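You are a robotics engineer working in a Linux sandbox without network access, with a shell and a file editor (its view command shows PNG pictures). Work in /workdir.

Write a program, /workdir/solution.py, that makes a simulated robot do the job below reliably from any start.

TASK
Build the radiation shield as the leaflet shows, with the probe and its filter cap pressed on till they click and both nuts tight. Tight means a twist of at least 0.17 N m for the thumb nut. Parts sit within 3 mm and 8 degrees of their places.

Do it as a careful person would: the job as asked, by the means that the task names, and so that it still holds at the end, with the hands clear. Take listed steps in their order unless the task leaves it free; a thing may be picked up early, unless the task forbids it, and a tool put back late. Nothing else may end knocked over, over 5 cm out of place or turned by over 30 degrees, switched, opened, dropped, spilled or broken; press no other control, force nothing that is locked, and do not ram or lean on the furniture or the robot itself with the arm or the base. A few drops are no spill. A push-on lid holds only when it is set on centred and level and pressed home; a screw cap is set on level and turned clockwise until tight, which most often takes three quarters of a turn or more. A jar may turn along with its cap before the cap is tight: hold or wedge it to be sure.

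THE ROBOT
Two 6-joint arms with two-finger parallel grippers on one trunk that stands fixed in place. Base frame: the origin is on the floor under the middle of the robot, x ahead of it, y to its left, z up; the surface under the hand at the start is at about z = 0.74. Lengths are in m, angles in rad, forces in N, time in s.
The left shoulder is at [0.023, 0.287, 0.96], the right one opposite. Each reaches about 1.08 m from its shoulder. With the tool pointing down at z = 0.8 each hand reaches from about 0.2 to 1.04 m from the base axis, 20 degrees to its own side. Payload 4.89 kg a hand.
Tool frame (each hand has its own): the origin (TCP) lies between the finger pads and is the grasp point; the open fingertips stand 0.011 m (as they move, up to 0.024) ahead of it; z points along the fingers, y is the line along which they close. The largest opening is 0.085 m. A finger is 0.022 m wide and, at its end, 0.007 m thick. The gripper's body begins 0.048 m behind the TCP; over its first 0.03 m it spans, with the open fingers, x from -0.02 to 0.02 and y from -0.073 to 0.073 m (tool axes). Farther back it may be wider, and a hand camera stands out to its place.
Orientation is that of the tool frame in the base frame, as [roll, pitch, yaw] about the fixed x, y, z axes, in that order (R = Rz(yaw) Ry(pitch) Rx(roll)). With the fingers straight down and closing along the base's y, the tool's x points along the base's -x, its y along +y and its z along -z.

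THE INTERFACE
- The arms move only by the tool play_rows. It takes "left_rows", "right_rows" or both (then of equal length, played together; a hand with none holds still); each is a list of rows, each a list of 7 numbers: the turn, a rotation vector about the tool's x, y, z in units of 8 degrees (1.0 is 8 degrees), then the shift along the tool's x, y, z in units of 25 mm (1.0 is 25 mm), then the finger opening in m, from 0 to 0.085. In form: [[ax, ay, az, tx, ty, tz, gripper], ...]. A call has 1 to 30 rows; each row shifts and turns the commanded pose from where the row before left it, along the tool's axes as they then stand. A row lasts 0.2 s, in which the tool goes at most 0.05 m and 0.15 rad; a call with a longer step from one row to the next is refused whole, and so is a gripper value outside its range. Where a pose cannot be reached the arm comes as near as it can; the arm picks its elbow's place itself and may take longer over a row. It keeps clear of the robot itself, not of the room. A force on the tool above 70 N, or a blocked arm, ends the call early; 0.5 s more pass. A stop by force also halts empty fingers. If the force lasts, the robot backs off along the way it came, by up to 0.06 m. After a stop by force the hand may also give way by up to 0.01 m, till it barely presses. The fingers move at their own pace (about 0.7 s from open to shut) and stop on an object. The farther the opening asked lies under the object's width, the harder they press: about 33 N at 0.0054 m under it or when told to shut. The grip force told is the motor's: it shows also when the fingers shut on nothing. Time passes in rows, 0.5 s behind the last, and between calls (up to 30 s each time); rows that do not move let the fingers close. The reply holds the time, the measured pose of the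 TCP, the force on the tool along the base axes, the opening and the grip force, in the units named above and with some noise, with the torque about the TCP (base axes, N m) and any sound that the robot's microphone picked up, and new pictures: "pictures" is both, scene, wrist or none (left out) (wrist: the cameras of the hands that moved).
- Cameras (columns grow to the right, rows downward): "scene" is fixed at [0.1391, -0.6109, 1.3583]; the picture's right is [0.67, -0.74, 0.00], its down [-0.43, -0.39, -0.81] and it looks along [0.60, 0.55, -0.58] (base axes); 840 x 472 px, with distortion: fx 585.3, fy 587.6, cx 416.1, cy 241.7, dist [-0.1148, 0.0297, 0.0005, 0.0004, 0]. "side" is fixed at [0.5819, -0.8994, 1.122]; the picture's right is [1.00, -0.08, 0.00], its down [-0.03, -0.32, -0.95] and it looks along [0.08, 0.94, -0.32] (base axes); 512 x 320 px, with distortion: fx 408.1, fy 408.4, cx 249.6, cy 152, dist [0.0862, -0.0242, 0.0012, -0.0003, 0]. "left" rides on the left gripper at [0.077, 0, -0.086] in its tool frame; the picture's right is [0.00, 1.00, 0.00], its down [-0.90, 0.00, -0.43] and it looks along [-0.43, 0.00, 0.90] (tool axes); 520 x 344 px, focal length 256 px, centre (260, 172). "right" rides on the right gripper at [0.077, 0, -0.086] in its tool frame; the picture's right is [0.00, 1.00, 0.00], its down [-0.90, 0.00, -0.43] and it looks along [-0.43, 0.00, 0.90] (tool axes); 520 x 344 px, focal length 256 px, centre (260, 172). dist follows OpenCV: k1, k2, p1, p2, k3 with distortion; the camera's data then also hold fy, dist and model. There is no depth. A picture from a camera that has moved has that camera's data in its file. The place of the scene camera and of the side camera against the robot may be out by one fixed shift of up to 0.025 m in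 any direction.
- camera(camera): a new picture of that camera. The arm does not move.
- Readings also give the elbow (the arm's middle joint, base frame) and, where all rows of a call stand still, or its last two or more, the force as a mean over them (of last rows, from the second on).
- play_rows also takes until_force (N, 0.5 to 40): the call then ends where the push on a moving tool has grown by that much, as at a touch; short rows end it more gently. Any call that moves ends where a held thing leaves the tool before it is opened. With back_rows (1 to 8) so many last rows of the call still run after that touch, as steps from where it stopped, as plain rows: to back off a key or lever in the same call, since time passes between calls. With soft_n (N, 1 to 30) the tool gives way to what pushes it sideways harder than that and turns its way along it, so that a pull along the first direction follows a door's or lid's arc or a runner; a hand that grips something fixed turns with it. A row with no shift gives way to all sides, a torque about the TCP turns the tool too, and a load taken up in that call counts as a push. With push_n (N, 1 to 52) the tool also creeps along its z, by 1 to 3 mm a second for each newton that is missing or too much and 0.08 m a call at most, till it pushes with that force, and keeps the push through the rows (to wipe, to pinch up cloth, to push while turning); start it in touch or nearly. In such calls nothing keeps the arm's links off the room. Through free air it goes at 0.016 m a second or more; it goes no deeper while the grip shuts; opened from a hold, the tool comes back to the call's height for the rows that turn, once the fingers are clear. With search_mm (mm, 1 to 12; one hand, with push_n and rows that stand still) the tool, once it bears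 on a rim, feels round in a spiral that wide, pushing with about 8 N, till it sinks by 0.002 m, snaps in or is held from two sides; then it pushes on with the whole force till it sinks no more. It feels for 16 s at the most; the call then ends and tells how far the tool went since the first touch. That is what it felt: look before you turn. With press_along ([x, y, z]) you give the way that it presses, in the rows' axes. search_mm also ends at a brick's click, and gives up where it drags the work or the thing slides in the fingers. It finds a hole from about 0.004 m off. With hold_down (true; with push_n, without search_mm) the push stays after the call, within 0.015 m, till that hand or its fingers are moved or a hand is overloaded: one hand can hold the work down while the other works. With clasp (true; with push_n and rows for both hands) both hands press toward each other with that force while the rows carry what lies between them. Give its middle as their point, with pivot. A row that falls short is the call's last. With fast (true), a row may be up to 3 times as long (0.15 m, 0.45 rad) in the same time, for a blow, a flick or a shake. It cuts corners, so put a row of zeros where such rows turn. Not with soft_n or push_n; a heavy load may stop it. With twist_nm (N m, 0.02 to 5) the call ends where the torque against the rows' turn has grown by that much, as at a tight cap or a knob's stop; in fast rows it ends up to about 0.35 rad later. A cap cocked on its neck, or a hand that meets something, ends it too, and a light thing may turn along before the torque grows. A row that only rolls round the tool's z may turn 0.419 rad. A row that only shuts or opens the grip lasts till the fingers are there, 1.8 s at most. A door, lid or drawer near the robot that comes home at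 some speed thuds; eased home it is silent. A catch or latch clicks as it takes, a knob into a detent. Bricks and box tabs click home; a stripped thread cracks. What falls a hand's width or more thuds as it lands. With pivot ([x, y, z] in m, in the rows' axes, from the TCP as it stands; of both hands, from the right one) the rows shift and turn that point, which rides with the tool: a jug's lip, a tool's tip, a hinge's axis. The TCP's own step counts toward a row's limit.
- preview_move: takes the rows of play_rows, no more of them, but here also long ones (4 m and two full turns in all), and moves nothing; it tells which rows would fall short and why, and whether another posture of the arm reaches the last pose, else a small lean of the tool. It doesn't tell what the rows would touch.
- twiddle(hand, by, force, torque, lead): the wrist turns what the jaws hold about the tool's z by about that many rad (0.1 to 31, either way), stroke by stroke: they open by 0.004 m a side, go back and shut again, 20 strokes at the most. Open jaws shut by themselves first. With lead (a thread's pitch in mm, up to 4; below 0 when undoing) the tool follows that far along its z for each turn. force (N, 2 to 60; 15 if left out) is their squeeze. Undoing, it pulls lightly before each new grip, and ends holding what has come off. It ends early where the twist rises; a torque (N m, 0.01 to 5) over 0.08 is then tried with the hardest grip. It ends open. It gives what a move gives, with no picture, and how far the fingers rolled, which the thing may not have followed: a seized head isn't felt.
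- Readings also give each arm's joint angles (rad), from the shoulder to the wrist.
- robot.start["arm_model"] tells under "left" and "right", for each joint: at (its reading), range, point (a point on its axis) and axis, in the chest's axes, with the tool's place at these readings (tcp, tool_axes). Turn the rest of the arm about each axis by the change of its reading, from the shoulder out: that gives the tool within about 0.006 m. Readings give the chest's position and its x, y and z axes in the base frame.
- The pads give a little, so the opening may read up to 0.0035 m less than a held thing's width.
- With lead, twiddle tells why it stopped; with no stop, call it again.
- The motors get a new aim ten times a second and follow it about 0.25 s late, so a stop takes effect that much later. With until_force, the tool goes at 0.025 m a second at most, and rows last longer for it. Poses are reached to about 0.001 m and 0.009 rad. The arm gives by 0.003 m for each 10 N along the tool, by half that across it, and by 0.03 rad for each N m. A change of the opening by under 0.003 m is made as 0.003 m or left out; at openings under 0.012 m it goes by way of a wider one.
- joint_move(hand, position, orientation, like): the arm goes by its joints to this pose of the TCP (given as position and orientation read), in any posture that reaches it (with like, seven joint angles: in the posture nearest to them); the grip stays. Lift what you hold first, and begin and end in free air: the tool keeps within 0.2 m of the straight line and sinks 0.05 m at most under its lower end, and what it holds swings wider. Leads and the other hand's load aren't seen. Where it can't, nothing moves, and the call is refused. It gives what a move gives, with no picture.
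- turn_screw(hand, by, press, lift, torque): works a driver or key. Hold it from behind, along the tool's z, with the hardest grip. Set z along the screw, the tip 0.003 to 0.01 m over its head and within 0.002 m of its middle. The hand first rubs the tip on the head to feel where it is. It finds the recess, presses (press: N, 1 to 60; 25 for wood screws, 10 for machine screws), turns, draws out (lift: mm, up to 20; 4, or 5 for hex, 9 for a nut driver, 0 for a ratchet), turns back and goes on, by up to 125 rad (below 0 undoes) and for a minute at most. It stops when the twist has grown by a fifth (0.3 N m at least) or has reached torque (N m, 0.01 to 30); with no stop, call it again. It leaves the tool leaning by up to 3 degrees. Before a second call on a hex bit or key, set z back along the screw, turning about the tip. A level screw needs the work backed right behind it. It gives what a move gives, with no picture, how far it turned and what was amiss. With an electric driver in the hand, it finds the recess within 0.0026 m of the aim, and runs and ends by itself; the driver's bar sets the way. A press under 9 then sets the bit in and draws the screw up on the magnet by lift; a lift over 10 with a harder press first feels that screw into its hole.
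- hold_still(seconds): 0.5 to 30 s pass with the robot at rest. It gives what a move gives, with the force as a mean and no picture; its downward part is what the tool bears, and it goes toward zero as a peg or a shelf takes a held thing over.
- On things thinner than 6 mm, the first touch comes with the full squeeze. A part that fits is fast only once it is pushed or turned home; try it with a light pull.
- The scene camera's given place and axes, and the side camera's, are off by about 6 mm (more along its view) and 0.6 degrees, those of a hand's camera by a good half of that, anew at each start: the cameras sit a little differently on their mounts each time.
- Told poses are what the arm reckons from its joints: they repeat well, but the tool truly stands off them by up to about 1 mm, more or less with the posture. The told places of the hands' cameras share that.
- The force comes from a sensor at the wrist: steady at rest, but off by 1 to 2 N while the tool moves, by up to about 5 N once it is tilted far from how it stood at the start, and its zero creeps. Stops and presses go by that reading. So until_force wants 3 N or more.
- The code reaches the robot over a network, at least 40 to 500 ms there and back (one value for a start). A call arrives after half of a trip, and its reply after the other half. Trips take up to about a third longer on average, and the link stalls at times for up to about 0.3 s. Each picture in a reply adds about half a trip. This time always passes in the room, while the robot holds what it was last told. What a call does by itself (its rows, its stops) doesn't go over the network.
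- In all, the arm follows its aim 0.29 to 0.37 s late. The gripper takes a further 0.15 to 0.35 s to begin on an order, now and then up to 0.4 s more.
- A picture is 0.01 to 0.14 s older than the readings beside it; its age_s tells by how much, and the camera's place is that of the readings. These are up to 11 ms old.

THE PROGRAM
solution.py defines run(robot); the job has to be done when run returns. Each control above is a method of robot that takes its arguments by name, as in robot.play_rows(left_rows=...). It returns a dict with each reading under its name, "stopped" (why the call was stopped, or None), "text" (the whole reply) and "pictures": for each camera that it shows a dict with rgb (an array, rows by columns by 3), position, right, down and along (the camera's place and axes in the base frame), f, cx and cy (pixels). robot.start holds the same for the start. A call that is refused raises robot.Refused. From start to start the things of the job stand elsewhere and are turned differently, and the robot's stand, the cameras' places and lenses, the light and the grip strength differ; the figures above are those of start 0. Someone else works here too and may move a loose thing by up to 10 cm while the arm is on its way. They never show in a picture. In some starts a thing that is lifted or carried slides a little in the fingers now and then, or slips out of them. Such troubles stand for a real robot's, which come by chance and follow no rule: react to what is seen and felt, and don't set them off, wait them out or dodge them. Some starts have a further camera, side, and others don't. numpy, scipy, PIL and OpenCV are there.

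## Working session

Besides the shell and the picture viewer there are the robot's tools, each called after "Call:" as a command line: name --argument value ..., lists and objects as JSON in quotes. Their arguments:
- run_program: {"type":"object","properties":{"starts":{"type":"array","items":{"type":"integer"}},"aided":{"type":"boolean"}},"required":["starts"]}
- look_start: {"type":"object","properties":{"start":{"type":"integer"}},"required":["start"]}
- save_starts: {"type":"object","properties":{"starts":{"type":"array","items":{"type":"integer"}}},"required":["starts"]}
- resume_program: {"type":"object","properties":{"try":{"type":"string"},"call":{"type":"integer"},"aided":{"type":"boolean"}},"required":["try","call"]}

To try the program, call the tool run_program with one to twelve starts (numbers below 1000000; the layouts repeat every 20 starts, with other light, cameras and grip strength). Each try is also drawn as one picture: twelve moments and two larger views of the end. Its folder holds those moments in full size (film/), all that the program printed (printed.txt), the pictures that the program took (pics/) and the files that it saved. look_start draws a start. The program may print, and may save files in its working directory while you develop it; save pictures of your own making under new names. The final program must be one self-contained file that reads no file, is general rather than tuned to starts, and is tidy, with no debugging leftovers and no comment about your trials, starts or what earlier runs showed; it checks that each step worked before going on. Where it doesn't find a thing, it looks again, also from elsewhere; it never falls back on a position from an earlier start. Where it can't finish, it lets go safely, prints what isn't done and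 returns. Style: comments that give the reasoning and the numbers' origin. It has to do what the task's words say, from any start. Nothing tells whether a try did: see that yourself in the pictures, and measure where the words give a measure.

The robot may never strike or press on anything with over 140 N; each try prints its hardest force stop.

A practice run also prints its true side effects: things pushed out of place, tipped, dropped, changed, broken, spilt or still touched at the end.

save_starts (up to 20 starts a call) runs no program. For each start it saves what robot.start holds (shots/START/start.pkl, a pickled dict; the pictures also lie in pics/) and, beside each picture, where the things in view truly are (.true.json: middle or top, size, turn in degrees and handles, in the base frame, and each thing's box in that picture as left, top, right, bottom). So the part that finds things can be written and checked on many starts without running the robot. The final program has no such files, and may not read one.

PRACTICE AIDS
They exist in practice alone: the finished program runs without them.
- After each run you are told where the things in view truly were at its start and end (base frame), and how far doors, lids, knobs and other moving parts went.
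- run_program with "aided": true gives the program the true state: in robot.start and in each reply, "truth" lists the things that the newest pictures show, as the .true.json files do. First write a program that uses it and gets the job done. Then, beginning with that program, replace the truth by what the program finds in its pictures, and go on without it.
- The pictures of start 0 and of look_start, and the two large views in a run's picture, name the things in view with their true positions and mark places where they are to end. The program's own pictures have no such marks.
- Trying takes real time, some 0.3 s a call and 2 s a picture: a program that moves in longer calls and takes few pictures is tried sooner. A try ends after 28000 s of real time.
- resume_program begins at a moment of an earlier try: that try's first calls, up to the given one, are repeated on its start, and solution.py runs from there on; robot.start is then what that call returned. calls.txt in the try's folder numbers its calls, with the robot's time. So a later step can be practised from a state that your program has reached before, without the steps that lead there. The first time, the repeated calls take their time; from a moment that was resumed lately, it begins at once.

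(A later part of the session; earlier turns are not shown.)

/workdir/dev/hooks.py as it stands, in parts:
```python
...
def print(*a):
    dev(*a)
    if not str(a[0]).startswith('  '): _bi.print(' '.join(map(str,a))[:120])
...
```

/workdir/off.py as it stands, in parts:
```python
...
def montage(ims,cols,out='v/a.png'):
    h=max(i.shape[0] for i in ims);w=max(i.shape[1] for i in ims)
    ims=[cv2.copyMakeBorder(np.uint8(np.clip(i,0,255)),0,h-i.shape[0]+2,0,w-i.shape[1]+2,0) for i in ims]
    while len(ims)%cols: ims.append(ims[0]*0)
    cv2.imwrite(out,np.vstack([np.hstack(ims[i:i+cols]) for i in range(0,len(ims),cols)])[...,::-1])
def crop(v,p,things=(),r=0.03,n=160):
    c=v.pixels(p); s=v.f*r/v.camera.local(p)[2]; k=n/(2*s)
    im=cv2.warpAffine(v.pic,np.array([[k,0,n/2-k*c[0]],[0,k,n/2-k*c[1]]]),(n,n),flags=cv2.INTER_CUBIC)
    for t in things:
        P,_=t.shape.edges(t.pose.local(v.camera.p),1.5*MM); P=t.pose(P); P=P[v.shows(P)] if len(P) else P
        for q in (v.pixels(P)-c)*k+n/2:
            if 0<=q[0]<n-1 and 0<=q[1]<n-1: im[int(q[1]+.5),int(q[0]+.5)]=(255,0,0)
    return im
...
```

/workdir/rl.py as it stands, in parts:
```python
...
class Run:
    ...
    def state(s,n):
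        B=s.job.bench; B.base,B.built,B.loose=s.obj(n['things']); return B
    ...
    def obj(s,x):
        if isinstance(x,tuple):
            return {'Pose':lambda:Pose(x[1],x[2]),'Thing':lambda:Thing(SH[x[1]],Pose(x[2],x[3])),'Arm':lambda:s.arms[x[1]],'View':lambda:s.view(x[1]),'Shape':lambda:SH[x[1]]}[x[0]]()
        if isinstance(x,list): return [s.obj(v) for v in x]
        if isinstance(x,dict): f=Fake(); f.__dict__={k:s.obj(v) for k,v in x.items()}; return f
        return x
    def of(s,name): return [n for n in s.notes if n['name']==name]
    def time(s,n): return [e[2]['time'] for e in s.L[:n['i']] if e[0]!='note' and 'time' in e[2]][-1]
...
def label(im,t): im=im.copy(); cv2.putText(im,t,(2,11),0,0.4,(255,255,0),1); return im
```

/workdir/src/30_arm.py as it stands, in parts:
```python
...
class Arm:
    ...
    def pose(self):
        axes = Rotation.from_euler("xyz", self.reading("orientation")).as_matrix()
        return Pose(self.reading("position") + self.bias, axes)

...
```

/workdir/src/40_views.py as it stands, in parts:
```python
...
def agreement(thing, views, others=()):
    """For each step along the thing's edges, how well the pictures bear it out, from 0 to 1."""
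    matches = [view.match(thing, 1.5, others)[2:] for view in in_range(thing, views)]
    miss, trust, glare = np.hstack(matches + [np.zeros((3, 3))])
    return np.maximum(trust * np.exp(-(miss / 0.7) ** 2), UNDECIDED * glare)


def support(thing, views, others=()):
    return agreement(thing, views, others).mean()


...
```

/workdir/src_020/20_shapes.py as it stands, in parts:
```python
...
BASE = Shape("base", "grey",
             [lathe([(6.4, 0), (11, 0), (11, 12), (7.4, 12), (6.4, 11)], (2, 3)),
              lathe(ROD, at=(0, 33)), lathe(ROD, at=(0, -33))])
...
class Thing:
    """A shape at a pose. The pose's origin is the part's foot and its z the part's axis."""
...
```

```bash
cd /workdir && cat rl.py dev/log.py dev/hooks.py; ls runs/025_start615; wc -l runs/025_start615/dev.txt; tail -90 runs/025_start615/dev.txt | cut -c1-220
```

```text
exec(open('off.py').read())
SH={k.name:k for k in (SPACER,PLATE,ROOF,PROBE,CAP,NUT,RING,BASE)}
TN={SPACER:'rod spacer',PLATE:'louvre plate',ROOF:'shield roof',PROBE:'air probe',CAP:'filter cap',NUT:'thumb nut',BASE:'shield base'}
class Run:
    def __init__(s,name):
        s.dir=glob.glob('runs/'+name.replace('_','_start'))[0]; s.name=name; s.L=readlog(s.dir); r=Fake(); r.start=s.L[0][2]; s.job=Job(r); s.arms={a.side:a for a in s.job.arms}
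        s.notes=[dict(e[2][1],i=i) for i,e in enumerate(s.L) if e[0]=='note']
        ex=[n for n in s.notes if n['name']=='explore'][0]
        for k,(p,R,b) in ex['cal'].items(): s.arms[k].mount=Pose(p,R); s.arms[k].bias=b
        if 'bench' in ex:
            b=ex['bench']; B=s.job.bench=Bench(b['corner']+np.array([*Bench.CELLS,0])*MM/2); B.mat=s.obj(b['mat']); B.mat_half=b['mat_half']; B.fixed=b['fixed']; B.open=b['open']; s.state(ex)
    def state(s,n):
        B=s.job.bench; B.base,B.built,B.loose=s.obj(n['things']); return B
    def view(s,i):
        n,kw,rep,_=s.L[i]; a=s.arms['left' if 'left_rows' in kw else 'right']; a.reply=rep; a.aim=a.pose; v=View(a); v.index=i; v.reply=rep; return v
    def views(s,n): return [s.view(i) for i in range(n['i0'],n['i']) if s.L[i][1].get('pictures')]
    def obj(s,x):
        if isinstance(x,tuple):
            return {'Pose':lambda:Pose(x[1],x[2]),'Thing':lambda:Thing(SH[x[1]],Pose(x[2],x[3])),'Arm':lambda:s.arms[x[1]],'View':lambda:s.view(x[1]),'Shape':lambda:SH[x[1]]}[x[0]]()
        if isinstance(x,list): return [s.obj(v) for v in x]
        if isinstance(x,dict): f=Fake(); f.__dict__={k:s.obj(v) for k,v in x.items()}; return f
        return x
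    def of(s,name): return [n for n in s.notes if n['name']==name]
    def time(s,n): return [e[2]['time'] for e in s.L[:n['i']] if e[0]!='note' and 'time' in e[2]][-1]
def true_near(rep,shape,p):
    T=rep.get('truth') or []; T=T['things'] if isinstance(T,dict) else T
    c=[t for t in T if t['name']==TN[shape] and norm(t['centre']-p)<.025]
    return min(c,key=lambda t:norm(t['centre']-p)) if c else None
def label(im,t): im=im.copy(); cv2.putText(im,t,(2,11),0,0.4,(255,255,0),1); return im
import pickle as _pk, time as _time, traceback as _tb
np.set_printoptions(precision=4,suppress=True,linewidth=200)
class Logged:
    def __init__(s,robot):
        s._r=robot; s._f=open('log.pkl','wb'); s._t=_time.time(); _pk.dump(('start',{},robot.start,0),s._f); s._n=1; s._now=0; s._last=0
    def __getattr__(s,n):
        a=getattr(s._r,n)
        if n in('start','Refused'): return a
        def f(**kw):
            r=a(**kw); _pk.dump((n,kw,r,_time.time()-s._t),s._f); s._f.flush(); s._last=s._n; s._n+=1; s._now=r.get('time',s._now)
            for l in r['text'].split('\n'):
                if 'heard' in l or 'out of reach' in l or 'leant' in l: dev('   #%d'%s._last,l[:110])
            return r
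        return f
    def note(s,*a): _pk.dump(('note',{},a,_time.time()-s._t),s._f); s._f.flush(); s._n+=1
import builtins as _bi
_out=open('dev.txt','w'); _R=[None]
def _now():
    return _R[0]._now if _R[0] else 0
def dev(*a): _bi.print('%4.0f'%_now(),*a,file=_out,flush=True)
def print(*a):
    dev(*a)
    if not str(a[0]).startswith('  '): _bi.print(' '.join(map(str,a))[:120])
def _plain(x):
    if isinstance(x,Pose): return ('Pose',x.p,x.R)
    if isinstance(x,Thing): return ('Thing',x.shape.name,x.pose.p,x.pose.R)
    if isinstance(x,Arm): return ('Arm',x.side)
    if isinstance(x,View): return ('View',x.index)
    if isinstance(x,Shape): return ('Shape',x.name)
    if hasattr(x,'_asdict'): return {k:_plain(v) for k,v in x._asdict().items()}
    if isinstance(x,(list,tuple)): return [_plain(v) for v in x]
    if isinstance(x,(int,float,str,np.ndarray,np.generic,type(None))): return x
    return str(type(x))
_vi=View.__init__
def _vinit(s,arm): _vi(s,arm); s.index=_R[0]._last
View.__init__=_vinit
def _desc(p):
    g=p.thing.pose.inverse()@p.pick; tool=p.goal@g; o,w,lo,hi=p.thing.shape.wall; c=p.pick.local(p.thing.pose((lo+hi)/2*UP))
    return '%s %s at %s lean %d t%d>%d az%d x%d d%.0f g%.0f dr%.0f'%(p.thing.shape.name,p.arm.side,(p.thing.middle/MM).round(0),angle_between(p.thing.pose.z,UP)/DEG+.5,np.arcsin(-p.pick.R[2,0])/DEG,np.arcsin(-tool.R[2,0])/DEG,bearing(-tool.R[:,0])/DEG,round(c[0]/MM),(fingertip(p.width)-c[2])/MM,(p.opening-p.width)/2/MM,p.drop/MM)
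def _hook(cls,name):
    f=getattr(cls,name,None)
    if f is None: return
    def g(s,*a,**k):
        before=_plain(a); i0=_R[0]._n; r=None
        if name=='pick': dev('PICK',_desc(a[0]))
        try:
            r=f(s,*a,**k); return r
        finally:
            b=s.bench
            st=dict(name=name,i0=i0,before=before,after=_plain(a),result=_plain(r),things=_plain([b.base,b.built,b.loose]) if b else None,cal={x.side:(x.mount.p,x.mount.R,x.bias) for x in s.arms})
            if name=='explore' and b:
                st['bench']=dict(corner=b.corner,mat=_plain(b.mat),mat_half=b.mat_half,fixed=b.fixed,open=b.open)
                dev('explored',[sum(t.shape is k for t in b.loose) for k in (SPACER,PLATE,ROOF,PROBE,CAP,NUT,RING)],(b.base.pose.p/MM).round(1),[(x.bias/MM).round(1) for x in s.arms])
            _R[0].note(name,st)
    setattr(cls,name,g)
for _n in ('explore','survey','inspect','pick','sight','insert','is_home','press','tap','tighten','lay_down','hand_over'): _hook(Job,_n)
_run=run
def run(robot):
    _R[0]=Logged(robot); t0=_time.time()
    try: _run(_R[0])
    except Exception: dev(_tb.format_exc()); _bi.print(_tb.format_exc()[-500:])
    print('end sim %.0f real %.0f cpu %.0f'%(_now(),_time.time()-t0,_time.process_time()))
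calls.txt
dev.txt
film
film.png
log.pkl
pics
printed.txt
solution.py
185 runs/025_start615/dev.txt
1043    built spacer [ 0.2 -0.1 -0.8] 0.9 [0.64 0.44 0.23] 0.11 2
1055 PICK louvre plate left at [563. 291. 757.] lean 0 t0>0 az89 x0 d4 g5 dr39
1062    hover 0.89 [-0.1 -0.   0. ]
1074    sight 0.72 [ 0.2  0.3 -0.2] [ 0.  -0.3  0. ] 37.5 0.72
1082    try 0 depth 29.5 short 1.0 [ 0.4 -0.1] [-0.3  0.3 -0.1]
1094    base [449.8 -10.9] -0.2 0.68 2
1094    built louvre plate [ 0.2 -0.7 -0.2] 0.1 [0.74 0.74 0.33] 0.28 2
1112 PICK spacer right at [ 407. -247.  757.] lean 0 t0>0 az44 x0 d5 g5 dr0
1117    hover 0.91 [ 0.  0. -0.]
1129    sight 0.69 [-0.1 -0.2 -0.1] [-0. -0. -0.] 13.5 0.69
1129    base [449.5 -11.1] -0.4 0.74 1
1142    try 0 depth 66.5 short -0.3 [ 0.4 -0.2] [-0.2  0.5  0.6]
1151    base [449.7 -10.7] -0.0 0.75 2
1151    built spacer [-0.3 -0.5 -0.5] 0.4 [0.65 0.43 0.25] 0.17 2
1158 PICK spacer right at [ 369. -248.  757.] lean 0 t0>0 az44 x0 d5 g5 dr0
1165    hover 0.82 [ 0.  -0.   0.1]
1179    sight 0.71 [ 0.1 -0.1  0.1] [-0. -0. -0.] 14.0 0.71
1179    base [449.8 -10.6] -0.2 0.8 1
1193    try 0 depth 66.1 short 0.1 [ 0.1 -0.1] [-0.4  0.8  0.2]
1203    base [449.9 -10.7] -0.1 0.73 2
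1203    built spacer [ 0.2  0.1 -0.7] 0.5 [0.63 0.44 0.25] 0.12 2
1216 PICK louvre plate left at [495. 135. 757.] lean 0 t0>0 az-90 x0 d4 g5 dr21
1222    hover 0.84 [-0.1  0.2 -0.1]
1233    sight 0.69 [ 0.2 -0.6 -0.2] [ 0.5  0.3 -0. ] 37.5 0.69
1239    try 0 depth 14.1 short 17.0 [0.3 0.3] [-0.1 -0.2  0.4]
1244    rub 1 0 [ 0.4  0.1 17. ]
1251    rub 1.6 0 [ 0.6  0.2 -0. ]
1261    base [449.8 -10.9] -0.1 0.71 2
1261    built louvre plate [ 0.5  0.8 -0.1] 0.1 [0.76 0.76 0.33] 0.33 2
1277 PICK spacer right at [ 370. -301.  757.] lean 0 t0>0 az59 x0 d5 g5 dr0
1283    hover 0.87 [-0. -0. -0.]
1294    sight 0.77 [-0.3 -0.  -0.2] [-0. -0. -0.] 14.0 0.77
1294    base [449.9 -11. ] -0.1 0.78 1
1305    try 0 depth 49.4 short -0.1 [-0.2 -0. ] [-0.1  0.   0. ]
1317    base [450.2 -10.7] -0.2 0.72 2
1317    built spacer [-0.4 -0.6 -0.6] 0.2 [0.69 0.37 0.21] 0.09 2
1324 PICK spacer right at [ 374. -275.  757.] lean 0 t0>0 az44 x0 d5 g5 dr0
1329    hover 0.87 [-0.  -0.1 -0. ]
1341    sight 0.74 [-0.1 -0.1 -0.1] [-0. -0. -0.] 13.2 0.74
1341    base [450.2 -10.6] -0.1 0.72 1
1352    try 0 depth 49.4 short -0.1 [-0.1  0.1] [-0.2  0.2  0. ]
1362    base [450.3 -10.6] -0.1 0.7 2
1362    built spacer [-0.4 -0.  -0.1] 1.6 [0.6  0.39 0.23] 0.1 2
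1374 PICK louvre plate left at [303.  75. 757.] lean 0 t0>0 az-90 x0 d4 g5 dr5
1379    hover 0.87 [0.  0.1 0.1]
1390    sight 0.68 [ 0.1 -0.5 -0.4] [0.  0.5 0. ] 37.5 0.68
1397    try 0 depth 14.4 short 15.9 [ 0.2 -0.7] [-0.4 -0.2  0.3]
1401    rub 1 0 [ 0.3 -0.7 16.3]
1408    rub 1.6 0 [ 0.2 -0.7  0.5]
1418    base [449.8 -11.2] -0.1 0.73 2
1418    built louvre plate [ 0.2 -0.7 -0.3] 0.2 [0.75 0.75 0.32] 0.29 2
1434 PICK spacer right at [ 290. -392.  747.] lean 0 t24>25 az-75 x6 d3 g5 dr0
1443    hover 0.86 [-0.1 -0.   0.3]
1456    sight 0.74 [-0.1 -0.  -0.1] [-0. -0.  0.] 13.5 0.74
1456    base [450.  -10.8] -0.1 0.77 1
1464    try 0 depth 31.5 short 0.9 [ 0.6 -0.3] [0.4 0.9 0.5]
1473    base [450.1 -11.2] -0.0 0.72 2
1473    built spacer [-0.3 -0.4 -0. ] 2.0 [0.59 0.35 0.22] 0.14 2
1486 PICK spacer left at [ 250. -297.  747.] lean 0 t0>0 az0 x-6 d5 g5 dr0
1502    #553 left hand out of reach, approached as far as the arm can: row 21 (row 21: the arm would meet the other arm; sh
1503    #554 left hand out of reach, approached as far as the arm can: row 3 (row 3: the arm would meet the other arm; shor
1505    #555 left hand out of reach, approached as far as the arm can: row 3 (row 3: the arm would meet the other arm; shor
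1505 Trouble with the left spacer under the roof: a pose was out of reach.
1594 PICK spacer left at [ 250. -297.  747.] lean 0 t0>0 az-135 x6 d5 g5 dr0
1613    #580 left hand out of reach, approached as far as the arm can: row 2 (row 2: the arm would meet the other arm; shor
1615    #581 left hand out of reach, approached as far as the arm can: row 3 (row 3: the arm would meet the other arm; shor
1616    #582 left hand out of reach, approached as far as the arm can: row 3 (row 3: the arm would meet the other arm; shor
1616 Trouble with the left spacer under the roof: a pose was out of reach.
1713 PICK spacer left at [ 250. -297.  747.] lean 0 t15>15 az0 x-6 d1 g5 dr0
1730    #606 left hand out of reach, approached as far as the arm can: row 20 (row 20: the arm would meet the other arm; sh
1731    #607 left hand out of reach, approached as far as the arm can: row 3 (row 3: the arm would meet the other arm; shor
1733    #608 left hand out of reach, approached as far as the arm can: row 3 (row 3: the arm would meet the other arm; shor
1733 Trouble with the left spacer under the roof: a pose was out of reach.
1826 PICK spacer left at [ 250. -298.  747.] lean 0 t-15>-14 az-150 x6 d0 g5 dr0
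1847    #633 left hand out of reach, approached as far as the arm can: row 2 (row 2: the arm would meet the other arm; shor
1848    #634 left hand out of reach, approached as far as the arm can: row 3 (row 3: the arm would meet the other arm; shor
1850    #635 left hand out of reach, approached as far as the arm can: row 3 (row 3: the arm would meet the other arm; shor
1850 Trouble with the left spacer under the roof: a pose was out of reach.
1947 PICK spacer left at [ 250. -297.  747.] lean 0 t45>45 az0 x6 d1 g5 dr0
1965    #659 left hand out of reach, approached as far as the arm can: row 20 (row 20: the arm would meet the other arm; sh
1966    #660 left hand out of reach, approached as far as the arm can: row 3 (row 3: the arm would meet the other arm; shor
1968    #661 left hand out of reach, approached as far as the arm can: row 3 (row 3: the arm would meet the other arm; shor
1968 Trouble with the left spacer under the roof: a pose was out of reach.
2063 PICK spacer left at [ 250. -297.  747.] lean 0 t-45>-44 az-150 x-6 d1 g5 dr0
2085    #686 left hand out of reach, approached as far as the arm can: row 5 (row 5: the arm would meet the other arm; shor
2086    #687 left hand out of reach, approached as far as the arm can: row 3 (row 3: the arm would meet the other arm; shor
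2088    #688 left hand out of reach, approached as far as the arm can: row 3 (row 3: the arm would meet the other arm; shor
2088 Trouble with the left spacer under the roof: a pose was out of reach.
2097 Not done: the left spacer under the roof, the roof, the right thumb nut, the left thumb nut.
2097 end sim 2097 real 2634 cpu 345
```

```bash
cd /workdir && head -96 runs/025_start615/dev.txt | cut -c1-200
```

```text
 126 explored [10, 4, 1, 1, 1, 2, 1] [449.8 -10.3 760. ] [array([-0. , -0.2, -0. ]), array([0. , 0.2, 0. ])]
 170 PICK probe right at [ 618. -249.  748.] lean 90 t24>-64 az89 x3 d3 g5 dr0
 177    hover 0.82 [-0.1 -0.   0. ]
 191    sight 0.58 [ 0. -0.  0.] [-0.  0. -0.] 15.5 0.58
 191    base [450.   -9.9] -0.0 0.78 1
 196    try 0 depth 5.0 short 3.0 [-0.2  0.1] [0.9 0.  0.9]
 212    base [449.7 -10. ] 0.1 0.71 2
 212    built probe [-0.2 -0.1  5.5] 0.4 [0.62 0.68 0.68] 0 2
 221    #64 heard: snap
 221    press 15 2 [449.9  -9.7 827. ] [0.3 0.4 0.1] 0.0088
 236    base [449.8 -10.2] -0.1 0.75 2
 236    built probe [0.1 0.1 1.2] 0.4 [0.67 0.67 0.37] 0 2
 245 PICK filter cap right at [ 464. -405.  748.] lean 90 t14>-74 az89 x0 d3 g5 dr5
 252    hover 0.93 [-0.  -0.  -0.1]
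 268    sight 0.8 [-0.1 -0.  -0.1] [-0.  0. -0.] 16.0 0.8
 268    base [450.2 -10.1] 0.0 0.77 1
 272    try 0 depth 6.5 short -0.4 [-0.   0.1] [ 0.7 -0.4  1.6]
 286    base [450.1 -10.2] -0.1 0.78 2
 286    built filter cap [0.6 0.3 1.5] 0.8 [0.88 0.88 0.87] 0 2
 297    press 15 2 [450.8 -10.  845.3] [-0.1  0.4  1.9] 0.0
 299    #94 heard: snap
 299    press 25 2 [450.8  -9.8 844. ] [-0.1  0.6  0.2] 0.0
 313    base [450.1 -10.3] -0.0 0.77 2
 313    built filter cap [ 0.5  0.1 -0.7] 0.8 [0.89 0.87 0.52] 0 2
 321 PICK spacer right at [ 379. -185.  757.] lean 0 t0>0 az44 x0 d5 g5 dr32
 326    hover 0.84 [-0.1 -0.  -0.1]
 337    sight 0.73 [-0.3 -0.1 -0.2] [-0. -0. -0.] 14.0 0.73
 337    base [450.  -10.4] -0.1 0.86 1
 350    try 0 depth 67.9 short -0.4 [ 0.3 -0.3] [0.2 0.9 0.4]
 361    base [450.1 -10.1] -0.0 0.7 2
 361    built spacer [-0.2 -0.2 -0.4] 0.8 [0.71 0.42 0.24] 0.21 2
 369 PICK spacer right at [ 296. -226.  757.] lean 0 t0>0 az44 x0 d5 g5 dr32
 374    hover 0.89 [-0.  -0.  -0.1]
 386    sight 0.74 [-0.  -0.1 -0. ] [-0. -0. -0.] 14.0 0.74
 386    base [450.  -10.1] -0.2 0.78 1
 400    try 0 depth 67.7 short -0.2 [ 0.7 -0.2] [-0.2  0.5  0.6]
 411    base [449.9 -10. ] 0.0 0.75 2
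 411    built spacer [-0.1 -0.6 -0. ] 1.3 [0.67 0.46 0.25] 0.17 2
 423 PICK louvre plate left at [342. 307. 757.] lean 0 t0>0 az-89 x0 d4 g5 dr56
 428    hover 0.02 [-0.  0.  0.]
 428 Trouble with louvre plate 1: the louvre plate has moved.
 518 PICK louvre plate left at [364. 222. 757.] lean 0 t0>0 az-89 x0 d4 g5 dr56
 523    hover 0.88 [0.1 0.1 0. ]
 536    sight 0.66 [ 0.6  0.3 -0.1] [-0.1 -0.  -0. ] 37.5 0.66
 544    try 0 depth 30.6 short -0.3 [-0.3  0.2] [0.2 0.2 0.2]
 555    base [449.4 -10.5] -0.2 0.65 2
 555    built louvre plate [-0.2 -0.3  0.2] 0.1 [0.84 0.84 0.35] 0.39 2
 576 PICK spacer right at [ 250. -297.  747.] lean 0 t-24>-25 az59 x-6 d1 g4 dr10
 586    hover 0.77 [ 0. -0. -0.]
 598    sight 0.8 [-0.1  0.  -0.1] [-0. -0. -0.] 14.0 0.8
 598    base [448.6 -12.3] -0.2 0.52 1
 603    try 0 depth 0.7 short 72.4 [0.4 0.4] [0.  0.1 1. ]
 606    sight 0.82 [ 0.  -0.1  0. ] [ 0. -0.  0.] 14.0 0.82
 606    base [447.8 -13.2] -0.1 0.6 1
 610    try 1 depth 0.6 short 72.5 [0.6 0.2] [-0.3 -0.1  1.7]
 616    try 2 depth 0.3 short 72.8 [0.2 0.4] [0.  0.4 1.5]
 621    try 3 depth 0.5 short 72.6 [-0.  0.] [-0.3  0.4  1.9]
 626    try 4 depth 0.7 short 72.4 [0.4 0.3] [-0.3 -0.2  1.8]
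 632    try 5 depth 0.6 short 72.5 [0.2 0.2] [-0.8  0.2  1.5]
 637    try 6 depth 0.5 short 72.6 [0.1 0.3] [-0.1  0.1  1.5]
 642    try 7 depth 0.7 short 72.4 [-0.1  0.5] [-0.2  0.   1.8]
 643 Trouble with the right spacer under louvre plate 2: the spacer did not go on.
 754 PICK spacer right at [ 291. -392.  747.] lean 0 t-24>-25 az89 x-6 d3 g5 dr8
 762    hover 0.79 [ 0.1 -0.  -0. ]
 774    sight 0.8 [ 0. -0.  0.] [-0. -0. -0.] 13.5 0.8
 774    base [449.3 -14.3] -0.3 0.57 1
 778    try 0 depth 0.1 short 75.4 [-0.   0.2] [0.1 0.8 1.7]
 782    sight 0.83 [ 0. -0.  0.] [ 0. -0.  0.] 13.5 0.83
 782    base [449.8 -15.2] -0.3 0.62 1
 786    try 1 depth 0.2 short 75.3 [0.2 0.1] [0.3 0.9 1.6]
 791    try 2 depth -0.0 short 75.5 [-0.1 -0.4] [0.4 1.  1.9]
 796    try 3 depth 0.1 short 75.4 [-0.3  0.4] [0.  0.8 1.8]
 802    try 4 depth 0.2 short 75.3 [ 0.1 -0.2] [0.2 1.1 1. ]
 807    try 5 depth -0.0 short 75.5 [-0.1  0.3] [0.3 0.8 1.7]
 812    try 6 depth 0.1 short 75.4 [-0.4 -0.2] [0.5 0.4 1.9]
 817    try 7 depth 0.2 short 75.3 [-0.1  0.3] [-0.1  0.7  1.5]
 818 Trouble with the right spacer under louvre plate 2: the spacer did not go on.
 928 PICK spacer right at [ 590. -349.  747.] lean 0 t0>0 az59 x6 d5 g5 dr15
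 934    hover 0.87 [-0.   0.  -0.1]
 946    sight 0.81 [-0.2 -0.3 -0.1] [-0. -0. -0.] 13.2 0.81
 946    base [448.6 -13.6] -0.8 0.6 1
 950    try 0 depth 0.0 short 68.0 [0.  0.4] [0.  0.8 1.3]
 954    sight 0.82 [0. 0. 0.] [-0. -0. -0.] 13.2 0.82
 954    base [448.8 -12.9] -0.8 0.61 1
 958    try 1 depth 0.1 short 67.8 [-0.   0.1] [0. 1. 1.]
 963    try 2 depth 0.1 short 67.8 [ 0.9 -0.4] [0.2 0.6 1.1]
 978    try 3 depth 69.2 short -1.3 [0.4 0.4] [0.4 0.6 0.2]
 988    base [448.5 -12. ] -0.9 0.46 2
 988    built spacer [ 1.1  1.  -0.6] 0.8 [0.7  0.5  0.23] 0.18 2
 999 PICK spacer right at [ 588. -131.  747.] lean 0 t0>0 az29 x6 d5 g4 dr15
1009    hover 0.83 [ 0.  0. -0.]
1019    sight 0.73 [ 0.  -0.1  0. ] [0. 0. 0.] 14.0 0.73
1019    base [448.7 -11. ] -0.9 0.51 1
1033    try 0 depth 68.8 short -0.8 [ 0.1 -0. ] [1.6 2.9 1.1]
1043    base [449.9 -10.7] -0.1 0.75 2
1043    built spacer [ 0.2 -0.1 -0.8] 0.9 [0.64 0.44 0.23] 0.11 2
```

View /workdir/runs/025_start615/film.png

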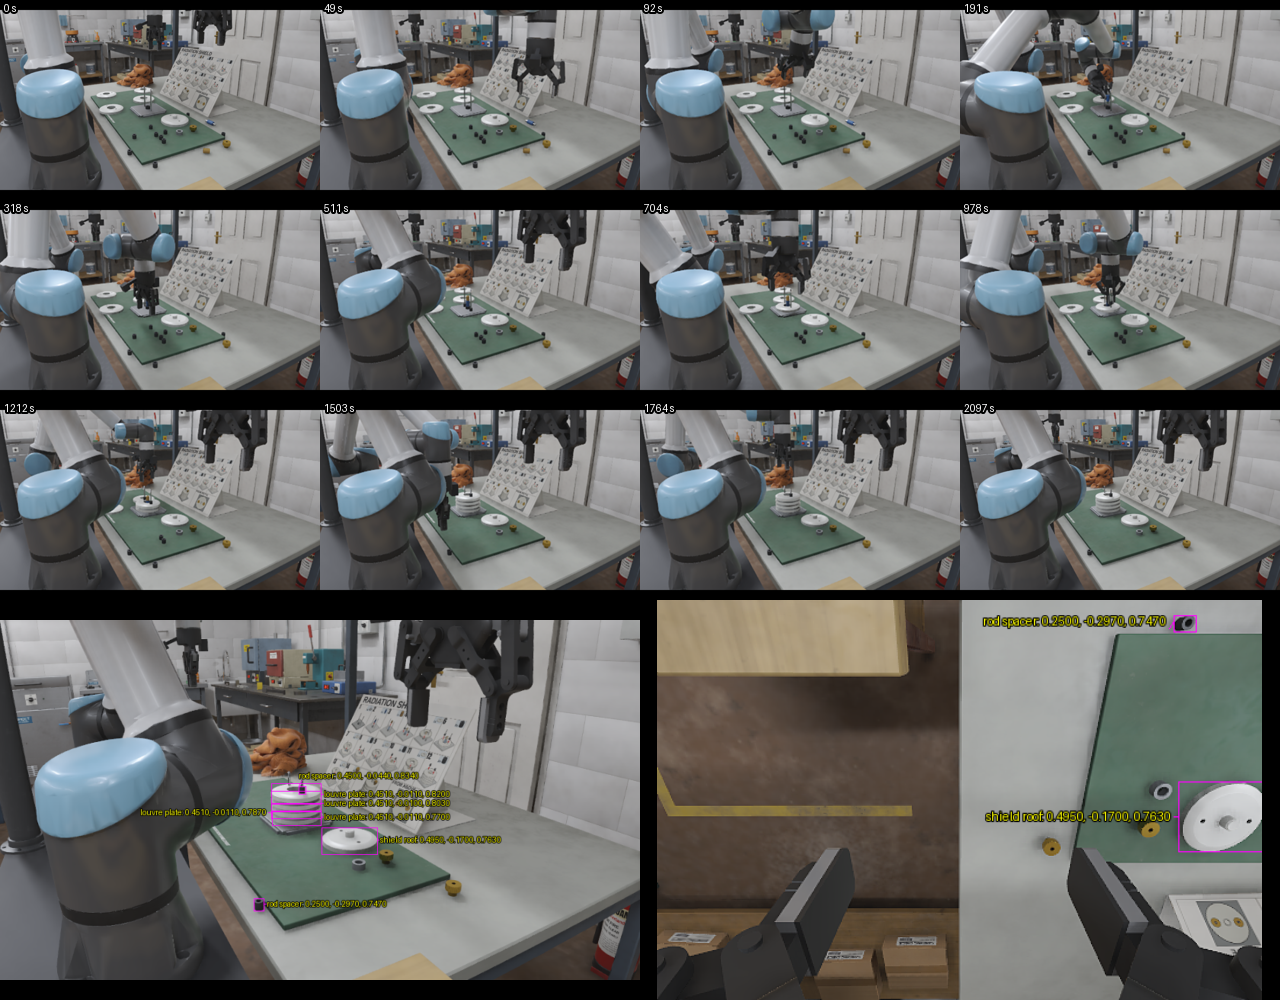

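```bash
cd /workdir && cat src/40_views.py; cat off.py
```

```text
# ---------------------------------------------------------------------------------------------
# Pictures
# ---------------------------------------------------------------------------------------------

def grown(image, radius):
    """The image with each cell raised to the highest value within the radius."""
    a = np.arange(-int(radius), int(radius) + 1)
    return cv2.dilate(image, np.uint8(np.hypot(*np.meshgrid(a, a)) <= radius + 0.3))


def gripper_boxes(opening):
    """Boxes (low corner, high corner) round the fingers, their links and the palm, in tool axes."""
    y, z = opening / 2 / MM, fingertip(opening) / MM
    half = [((-11, y, z - 38), (11, y + 7.5, z)),
            ((-8, y, z - 40), (8, y + 14, z - 6)),
            ((-15, y + 4, z - 62), (15, y + 30, z - 40)),
            ((-20, 0, -100), (20, y / 4 + 65, -48))]
    mirrored = [((a[0], -b[1], a[2]), (b[0], -a[1], b[2])) for a, b in half]
    return np.array(half + mirrored) * MM


def blurred(image, sigma):
    return cv2.GaussianBlur(np.float32(image), (0, 0), sigma)


def sample(image, pixels, method=cv2.INTER_CUBIC):
    """The image's values at an array of pixels; 0 outside it."""
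    flat = np.float32(pixels if pixels.ndim == 3 else pixels.reshape(1, -1, 2))
    return cv2.remap(image, flat, None, method).reshape(pixels.shape[:-1] + image.shape[2:])


# Tones are lightness and two hues that shadows leave alone: green against purple, red against blue.
TONES = np.float32([[1 / 3, -0.5, 1], [1 / 3, 1, 0], [1 / 3, -0.5, -1]])
TONE_WEIGHTS = np.float32([1, 1.5, 0.7])
COLOURS = ("green", "brass", "blue", "dark", "grey")

# How well an edge agrees with a picture that speaks neither for it nor against it.
UNDECIDED = 0.25


def tones(rgb):
    """Logarithms make contrasts independent of the exposure; the 40 keeps dark grain from it."""
    return np.log(rgb + 40) @ TONES


def colour_bits(rgb):
    """A bit for each of the COLOURS. The mat in the same picture cancels the colour cast."""
    image = tones(rgb)
    like_mat = image[(image[..., 1] > 0.08) & (abs(image[..., 2]) < 0.25)]
    mat = np.median(like_mat, axis=0) if len(like_mat) > 3000 else (4.98, 0.13, 0.03)
    light, green, warm = np.moveaxis(image - mat, 2, 0)
    neutral = (green < -0.06) & (abs(warm) < 0.22)
    masks = [(green >= -0.06) & (abs(warm) < 0.22), warm > 0.27, warm < -0.22,
             neutral & (light < 0.03), neutral]
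    return np.packbits(masks, axis=0, bitorder="little")[0]


class View:
    """A hand camera's picture with the pose it was taken from."""

    def __init__(self, arm):
        picture = arm.reply["pictures"][arm.side]
        # The camera's axes are told more finely than the tool's orientation.
        axes = turn(turn_vector(np.c_[picture["right"], picture["down"], picture["along"]]))
        self.arm, self.width = arm, arm.width
        self.told = Pose(arm.reading("position"), axes @ TOLD_MOUNT.R.T)
        self.f, self.centre = picture["f"], np.array([picture["cx"], picture["cy"]]) - 0.5
        smooth = blurred(picture["rgb"], 0.7)
        self.smooth, self.bits = np.uint16(100 * smooth), colour_bits(smooth)
        self.grey = cv2.cvtColor(picture["rgb"], cv2.COLOR_RGB2GRAY)
        self.place_camera()

    def rgb(self, pixels, method=cv2.INTER_CUBIC):
        return sample(self.smooth, pixels, method) / np.float32(100)

    def layer(self, name):
        """The picture's lightness, or the mask of one of the COLOURS."""
        if name == "light":
            return np.log(self.grey + np.float32(40))
        return self.bits >> COLOURS.index(name) & 1

    def place_camera(self):
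        """Takes up the arm's calibration, and marks the pixels that the gripper leaves free."""
        self.tool = self.told.shifted(self.arm.bias)
        self.camera = self.tool @ self.arm.mount
        self.free = np.pad(np.ones(np.array(self.grey.shape) - 6, np.uint8), 3)
        for box in gripper_boxes(self.width):
            corners = self.pixels(self.tool(list(itertools.product(*box.T))))
            cv2.fillConvexPoly(self.free, cv2.convexHull(np.int32(corners.round())), 0)

    def pixels(self, points):
        seen = self.camera.local(points)
        return self.centre + self.f * seen[..., :2] / np.maximum(seen[..., 2:], MM)

    def rays(self, pixels):
        return unit(np.c_[(pixels - self.centre) / self.f, np.ones(len(pixels))] @ self.camera.R.T)

    def shows(self, points):
        return sample(self.free, self.pixels(points), cv2.INTER_NEAREST) > 0

    def outline(self, thing, spacing):
        """Points on the thing's visible edges, with their pixels and normals in the picture."""
        points, tangents = thing.shape.edges(thing.pose.local(self.camera.p), spacing)
        pixels = self.pixels(thing.pose(points))
        along = unit(self.pixels(thing.pose(points + 0.1 * MM * tangents)) - pixels)
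        return thing.pose(points), pixels, along @ [[0, 1], [-1, 0]]

    def match(self, thing, reach, others):
        """Looks across each of the thing's edges, reach pixels each way, for the picture's edge.

        Returns the edge points, how their pixels follow a shift, their misses, their trust, and
        whether they lie in glare that has burnt out the picture.
        """
        eye = self.camera.p
        distance = norm(thing.middle - eye)
        spacing = np.ceil(3 * distance / self.f / MM) * MM / 2        # about 1.5 pixels
        points, pixels, normals = self.outline(thing, spacing)
        seen = self.shows(points)
        for other in others:
            aside = norm(cross(other.middle - eye, thing.middle - eye)) / distance
            if other is not thing and aside < thing.shape.bulk + other.shape.bulk:
                seen &= ~other.shape.hides(other.pose.local(points), other.pose.local(eye))
        grain = max(1, self.f * MM / distance)
        reach = np.ceil(2 * reach * grain) / 2
        steps = np.arange(-reach - 1, reach + 1.01, 0.5)
        profile = self.rgb(pixels[:, None] + steps[:, None] * normals[:, None])
        glare = profile.min((1, 2)) > 235
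        profile = profile / (profile.mean(1, keepdims=True) + 40) @ TONES
        slope = norm((profile[:, 2:] - profile[:, :-2]) * TONE_WEIGHTS)
        before, peak, after = slope[:, :-2], slope[:, 1:-1], slope[:, 2:]
        peak = peak * ((peak >= before) & (peak > after))
        best = np.arange(len(points)), (peak * np.exp(-(steps[2:-2] / reach) ** 2)).argmax(1)
        before, peak, after = before[best], peak[best], after[best]
        miss = steps[2 + best[1]] + np.clip(
            0.25 * (after - before) / np.maximum(2 * peak - before - after, 1e-6), -0.25, 0.25)
        depth = self.camera.local(points)[:, 2:]
        follow = np.c_[self.f * normals, -((pixels - self.centre) * normals).sum(1)] / depth
        trust = np.clip((peak - 0.015) / 0.06, 0, 1)
        found = points, follow @ self.camera.R.T / grain, miss / grain, trust, glare
        return [values[seen] for values in found]


# How far a fit may take a pose from its first guess: shifts along, then turns about x, y and z.
def leeway(*mm_then_degrees):
    return np.array(mm_then_degrees) * np.repeat([MM, DEG], 3)


SLIDING = leeway(3, 3, 0.001, 0.001, 0.001, 1)
RESTING = leeway(10, 10, 0.4, 0.3, 0.3, 30)
LEANING = leeway(10, 10, 3, 8, 8, 30)
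MOUNTED = leeway(4, 4, 4, 0.5, 0.5, 0.5)


def in_range(thing, views):
    return [view for view in views if norm(thing.middle - view.camera.p) < 0.4
            and (abs(view.pixels(thing.middle) - view.centre) < view.centre).all()]


def fit(things, views, reaches, leeways=RESTING, others=(), arms=(), axes=np.eye(3)):
    """Moves the things, and the camera mounts of arms, till their edges lie on the pictures'.

    There is one Gauss-Newton step for each reach; edges that miss by much count little.
    """
    leeways = np.vstack([np.broadcast_to(leeways, (len(things), 6))] + [MOUNTED] * len(arms))
    stiffness, moved = leeways.ravel() ** -2.0, np.zeros(leeways.size)
    for reach in reaches:
        normal, pull = np.diag(stiffness), -stiffness * moved
        for i, thing in enumerate(things):
            for view in in_range(thing, views):
                points, follow, miss, trust, _ = view.match(thing, reach, others)
                rates, slots = [follow @ axes, np.cross(points - thing.middle, follow) @ axes], [i]
                if view.arm in arms:
                    rates += [-follow @ view.tool.R,
                              -np.cross(points - view.camera.p, follow) @ view.tool.R]
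                    slots += [len(things) + arms.index(view.arm)]
                rates, slots = np.hstack(rates), (6 * np.c_[slots] + np.arange(6)).ravel()
                weighted = rates.T * trust / (1 + (3 * miss / reach) ** 2)
                normal[np.ix_(slots, slots)] += weighted @ rates
                pull[slots] += weighted @ miss
        step = np.linalg.solve(normal, pull)
        moved += step
        steps = step.reshape(-1, 2, 3)
        for thing, (shift, spin) in zip(things, steps @ axes.T):
            thing.pose = thing.pose.turned(turn(spin), thing.middle).shifted(shift)
        for arm, (shift, spin) in zip(arms, steps[len(things):]):
            arm.mount = Pose(arm.mount.p + shift, turn(spin) @ arm.mount.R)
        for view in views if arms else ():
            view.place_camera()


def agreement(thing, views, others=()):
    """For each step along the thing's edges, how well the pictures bear it out, from 0 to 1."""
    matches = [view.match(thing, 1.5, others)[2:] for view in in_range(thing, views)]
    miss, trust, glare = np.hstack(matches + [np.zeros((3, 3))])
    return np.maximum(trust * np.exp(-(miss / 0.7) ** 2), UNDECIDED * glare)


def support(thing, views, others=()):
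    return agreement(thing, views, others).mean()


def overlap(thing, views):
    """How well the thing's outline covers the patch of its colour, from 0 to 1."""
    common, either = 0, 1
    for view in in_range(thing, views):
        span = int(view.f * thing.shape.bulk / view.camera.local(thing.middle)[2]) + 4
        window = np.round(view.pixels(thing.middle)) + np.mgrid[-span:span, -span:span].T
        eye = thing.pose.local(view.camera.p)
        inside = thing.shape.hides(eye + view.rays(window.reshape(-1, 2)) @ thing.pose.R, eye)
        inside = np.uint8(inside.reshape(2 * span, 2 * span))
        free, coloured = (sample(mask, window, cv2.INTER_NEAREST)
                          for mask in (view.free, view.layer(thing.shape.colour)))
        common += (free & inside & coloured).sum()
        either += (free & (inside | coloured & grown(inside, 4))).sum()
    return common / either
# offline helpers: load the sources and replay logged pictures as Views
import os; os.environ['OMP_NUM_THREADS']='1'
import glob,pickle,json,time,sys
for _f in sorted(glob.glob('/workdir/src/*.py')): exec(compile(open(_f).read(),_f,'exec'))
np.set_printoptions(precision=2,suppress=True,linewidth=190)
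def readlog(run):
    f=open(run+'/log.pkl','rb'); out=[]
    while True:
        try: out.append(pickle.load(f))
        except Exception: return out
class Fake: pass
_vi=View.__init__
def _vinit(s,a): _vi(s,a); s.pic=a.reply['pictures'][a.side]['rgb']
if 'mem' not in sys.argv[0]: View.__init__=_vinit
def load(run):
    L=readlog(run); r=Fake(); r.start=L[0][2]; arms={h:Arm(r,h) for h in('left','right')}; V=[]
    for i,(n,kw,rep,t) in enumerate(L):
        if n=='play_rows' and kw.get('pictures'):
            a=arms['left' if 'left_rows' in kw else 'right']; a.reply=rep; v=View(a); v.tag=L[i+1][2][0] if i+1<len(L) and L[i+1][0]=='note' else ''; v.i=i; v.reply=rep; V.append(v)
    return arms,V
def survey_run(s): return 'runs/%s_start%d'%('010' if s<10 else '011',s)
def truth(s):
    T={}
    for f in glob.glob(f'shots/{s%20}/pics/*.true.json'):
        for t in json.load(open(f))['things']: T[(t['name'],*t['centre'])]=t
    return list(T.values())
def montage(ims,cols,out='v/a.png'):
    h=max(i.shape[0] for i in ims);w=max(i.shape[1] for i in ims)
    ims=[cv2.copyMakeBorder(np.uint8(np.clip(i,0,255)),0,h-i.shape[0]+2,0,w-i.shape[1]+2,0) for i in ims]
    while len(ims)%cols: ims.append(ims[0]*0)
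    cv2.imwrite(out,np.vstack([np.hstack(ims[i:i+cols]) for i in range(0,len(ims),cols)])[...,::-1])
def crop(v,p,things=(),r=0.03,n=160):
    c=v.pixels(p); s=v.f*r/v.camera.local(p)[2]; k=n/(2*s)
    im=cv2.warpAffine(v.pic,np.array([[k,0,n/2-k*c[0]],[0,k,n/2-k*c[1]]]),(n,n),flags=cv2.INTER_CUBIC)
    for t in things:
        P,_=t.shape.edges(t.pose.local(v.camera.p),1.5*MM); P=t.pose(P); P=P[v.shows(P)] if len(P) else P
        for q in (v.pixels(P)-c)*k+n/2:
            if 0<=q[0]<n-1 and 0<=q[1]<n-1: im[int(q[1]+.5),int(q[0]+.5)]=(255,0,0)
    return im
def rgbmosaic(B,V,h=MAT):
    tot=np.zeros((*B.CELLS,4),np.float32); pts=B.place(np.dstack(np.indices(B.CELLS)))+(h-MAT)*UP
    for v in V:
        w=np.clip(1-(norm((pts-v.camera.p)[...,:2])/0.35)**2,0,1)**8
        tot+=w[...,None]*sample(np.float32(np.dstack([v.pic,v.free])*v.free[...,None]),v.pixels(pts),cv2.INTER_LINEAR)
    return np.uint8(np.clip(tot[...,:3]/(tot[...,3:]+1e-9),0,255)).copy()
```

```bash
cd /workdir && cat src/20_shapes.py
```

```text
# ---------------------------------------------------------------------------------------------
# The kit's shapes
# ---------------------------------------------------------------------------------------------

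def lathe(outline, creases=(), at=(0, 0)):
    """The faces of a turned solid, as rows of x, y, r0, h0, r1, h1, the normal, the normal of the
    face before, and whether the corner between them shows by shading and not only as a contour.

    The outline is (radius, height) in mm, from the foot outward and upward.
    """
    first = np.array(outline, float) * MM
    last = np.roll(first, -1, axis=0)
    normals = unit((last - first) @ [[0, -1], [1, 0]])
    return np.c_[0 * first + np.array(at) * MM, first, last, normals, np.roll(normals, 1, axis=0),
                 np.isin(range(len(first)), creases)]


def circle(radius, spacing):
    """Outward directions round a level circle."""
    return heading(np.linspace(0, 2 * np.pi, max(12, int(2 * np.pi * radius / spacing)), False))


class Shape:
    """A part made of turned solids, with holes (x, y, radius, from, to height) drilled in it.

    The fingers hold it on a wall: (distance of its middle from the axis, width, from, to height).
    """

    def __init__(self, name, colour, solids, wall=(), holes=()):
        self.name, self.colour, self.faces = name, colour, np.vstack(solids)
        self.wall, self.holes = np.array(wall) * MM, np.array(holes) * MM
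        self.radius = (norm(self.faces[:, :2]) + self.faces[:, 2]).max()
        self.height = self.faces[:, 3].max()
        self.bulk = np.hypot(self.radius, self.height / 2)

    @functools.lru_cache(maxsize=None)
    def skin(self, spacing):
        """Points all over the surface."""
        return np.vstack([(x, y, h) + r * circle(r, spacing)
                          for (x, y), a, b in self.faces[:, :6].reshape(-1, 3, 2)
                          for r, h in np.linspace(a, b, int(norm(b - a) / spacing) + 1, False)])

    @functools.lru_cache(maxsize=None)
    def corners(self, spacing):
        """Points round all corners, with their tangents, both faces' normals and their kind."""
        rims = [(x, y, r, h, r, h, 0, up, 0, up, True)
                for x, y, r, *ends in self.holes for h, up in zip(ends, (-1, 1))]
        rows = []
        for x, y, r, h, _, _, out, up, out_before, up_before, crease in [*self.faces, *rims]:
            convex = out_before * up > up_before * out
            rows += [(*((x, y, h) + r * way), *cross(UP, way), *(out * way + up * UP),
                      *(out_before * way + up_before * UP), convex, crease)
                     for way in circle(r, spacing) if r > 0]
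        return np.split(np.array(rows), (3, 6, 9, 12), axis=1)

    @functools.lru_cache(maxsize=None)
    def flanks(self, spacing):
        """Steps along the outward faces, for each side: x, y, radius, height, normal and side."""
        return np.array([(*at, *step, *normal, side)
                         for at, a, b, normal in self.faces[:, :8].reshape(-1, 4, 2)
                         for step in np.linspace(a, b, 2 * int(norm(b - a) / spacing) + 1)[1::2]
                         for side in (-1, 1) if normal[0] > 0]).T

    def edges(self, eye, spacing):
        """Points and tangents of the edges that can be seen from the eye."""
        points, tangents, after, before, kind = self.corners(spacing)
        one, other = dot(eye - points, after) > 0, dot(eye - points, before) > 0
        facing = np.where(one != other, kind[:, 0], one * kind[:, 1]) > 0
        # A flank's contour runs where the sight grazes it.
        x, y, r, h, out, up, side = self.flanks(spacing)
        toward = eye[0] - x + 1j * (eye[1] - y)
        grazing = (r - up / out * (eye[2] - h)) / (abs(toward) + 1e-9)
        way = heading(np.angle(toward) + side * np.arccos(np.clip(grazing, -1, 1)))
        out, up = out[:, None], up[:, None]
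        facing = np.r_[facing, abs(grazing) < 1]
        points = np.vstack([points, np.stack([x, y, h], 1) + r[:, None] * way])[facing]
        tangents = np.vstack([tangents, out * UP - up * way])[facing]
        normals = np.vstack([unit(after + before), out * way + up * UP])[facing]
        shows = ~self.hides(points + 0.2 * MM * normals, eye)
        return points[shows], tangents[shows]

    def hides(self, points, eye):
        """Whether the way from each point to the eye crosses one of the faces."""
        x, y, r0, h0, r1, h1 = self.faces[:, :6].T[..., None]
        (px, py, pz), (wx, wy, wz) = points.T, (eye - points).T
        # The squared distance from the axis is a t^2 + 2 b t + c, at the share t of the way.
        a, b, c = wx ** 2 + wy ** 2, (px - x) * wx + (py - y) * wy, (px - x) ** 2 + (py - y) ** 2
        with np.errstate(all="ignore"):
            t = (h0 - pz) / wz
            r = np.sqrt((a * t + 2 * b) * t + c)
            hidden = (h0 == h1) & (t > 0) & (t < 1) & ((r - r0) * (r - r1) < 0)
            slope = (r1 - r0) / (h1 - h0)
            r, dr = r0 + slope * (pz - h0), slope * wz
            a, b, c = a - dr ** 2, b - r * dr, c - r ** 2
            root = np.sqrt(b ** 2 - a * c)
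            for t in ((-b - root) / a, (-b + root) / a):
                hidden |= (t > 0) & (t < 1) & ((pz + t * wz - h0) * (pz + t * wz - h1) < 0)
        return hidden.any(0)


# The kit's dimensions, measured in close pictures. Each part stands as it does in the shield.
ROD_OFFSET, ROD_LENGTH = 33 * MM, 100 * MM
DISH = [(43, 11.5), (52.2, 7), (52.2, 0), (55.4, 0), (55.4, 9.3), (44, 14.2)]
ROD_HOLES = [(0, 33, 3.5, 11.5, 14.2), (0, -33, 3.5, 11.5, 14.2)]
ROD = [(0, 0), (2.9, 0), (2.9, 98.5), (1.7, 100), (0, 100)]

SPACER = Shape("spacer", "dark", [lathe([(3.7, 0), (7, 0), (7, 14), (3.7, 14)], (0, 1, 2, 3))],
               (0, 14, 0, 14))
PLATE = Shape("louvre plate", "grey",
              [lathe([(19.7, 14.2), (19.7, 4.3), (22, 4.3), (22, 11.5), *DISH],
                     (0, 1, 2, 6, 7, 8))],
              (35.8, 39, 4.3, 9.3), ROD_HOLES)
ROOF = Shape("roof", "grey",
             [lathe([(0, 11.5), *DISH, (9, 14.2), (9, 26), (7, 28), (0, 28)], (3, 4, 5))],
             (0, 19, 16, 26), ROD_HOLES)
PROBE = Shape("probe", "blue",
              [lathe([(0, 0), (5.4, 0), (5.9, 0.5), (5.9, 10.6), (8, 10.6), (8, 37.4), (7.2, 38.2),
                      (3, 38.2), (3, 50), (2.4, 50.6), (0, 50.6)], (3, 4))],
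              (0, 16, 18, 37))
CAP = Shape("filter cap", "brass",
            [lathe([(0, 12), (3.8, 12), (3.8, 1.5), (5.3, 0), (8, 0), (8, 18), (6, 20), (0, 20)],
                   (2, 3))],
            (0, 16, 2, 18))
NUT = Shape("thumb nut", "brass",
            [lathe([(3.2, 0), (7.3, 0), (7.3, 9), (12.6, 9), (12.6, 20), (3.2, 20)], (0, 4, 5))],
            (0, 24.5, 9, 20))
RING = Shape("probe stand", "grey",
             [lathe([(6.8, 0), (12, 0), (12, 12), (7.8, 12), (6.8, 11)], (2, 3))])
BASE = Shape("base", "grey",
             [lathe([(6.4, 0), (11, 0), (11, 12), (7.4, 12), (6.4, 11)], (2, 3)),
              lathe(ROD, at=(0, 33)), lathe(ROD, at=(0, -33))])
DISCS = (PLATE, ROOF)
KIT = {PROBE: 1, CAP: 1, SPACER: 10, PLATE: 4, ROOF: 1, NUT: 2, RING: 1}

# The wall by which the roof is held when it lies on its knob.
SKIRT = np.array((53.8, 3.5, 0, 5)) * MM


class Thing:
    """A shape at a pose. The pose's origin is the part's foot and its z the part's axis."""

    def __init__(self, shape, pose):
        self.shape, self.pose = shape, pose

    @property
    def middle(self):
        return self.pose(self.shape.height / 2 * UP)

    @property
    def overturned(self):
        return self.pose.z[2] < -0.5

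    def shifted(self, by):
        return Thing(self.shape, self.pose.shifted(by))

    def turned(self, vector):
        return Thing(self.shape, self.pose.turned(turn(vector), self.middle))
```

```bash
cd /workdir && cat > q5.py <<'E'
exec(open('rl.py').read())
R=Run('025_615')
ims=[]
S=R.of('sight')
good=None
for n in S:
    t=R.time(n)
    if 530<t<1030:
        B=R.state(n); v=R.obj(n['before'][1]); 
        if t<540: good=Thing(BASE,B.base.pose); continue
        if round(t) in (598,606,774,782,946,1019):
            p=B.base.pose((0,0,0.05))
            ims+= [label(crop(v,p,[],0.06,300),'%d'%t),crop(v,p,[good],0.06,300)]
            print(round(t),v.camera.p-B.base.pose.p, support(good,[v],B.built+[R.obj(n['result'])]), len(agreement(good,[v],B.built+[R.obj(n['result'])])))
montage(ims,4)
E
python3 q5.py
```

```text
598 [-0.01 -0.06  0.25] 0.4859036506848383 73
606 [-0.01 -0.06  0.25] 0.49509560006598463 61
774 [ 0.   -0.06  0.25] 0.6397274533482946 163
782 [ 0.   -0.06  0.25] 0.6441007759362612 153
946 [-0.03 -0.09  0.22] 0.7012836092655703 176
1019 [-0.06 -0.    0.22] 0.46493066350096995 288
```

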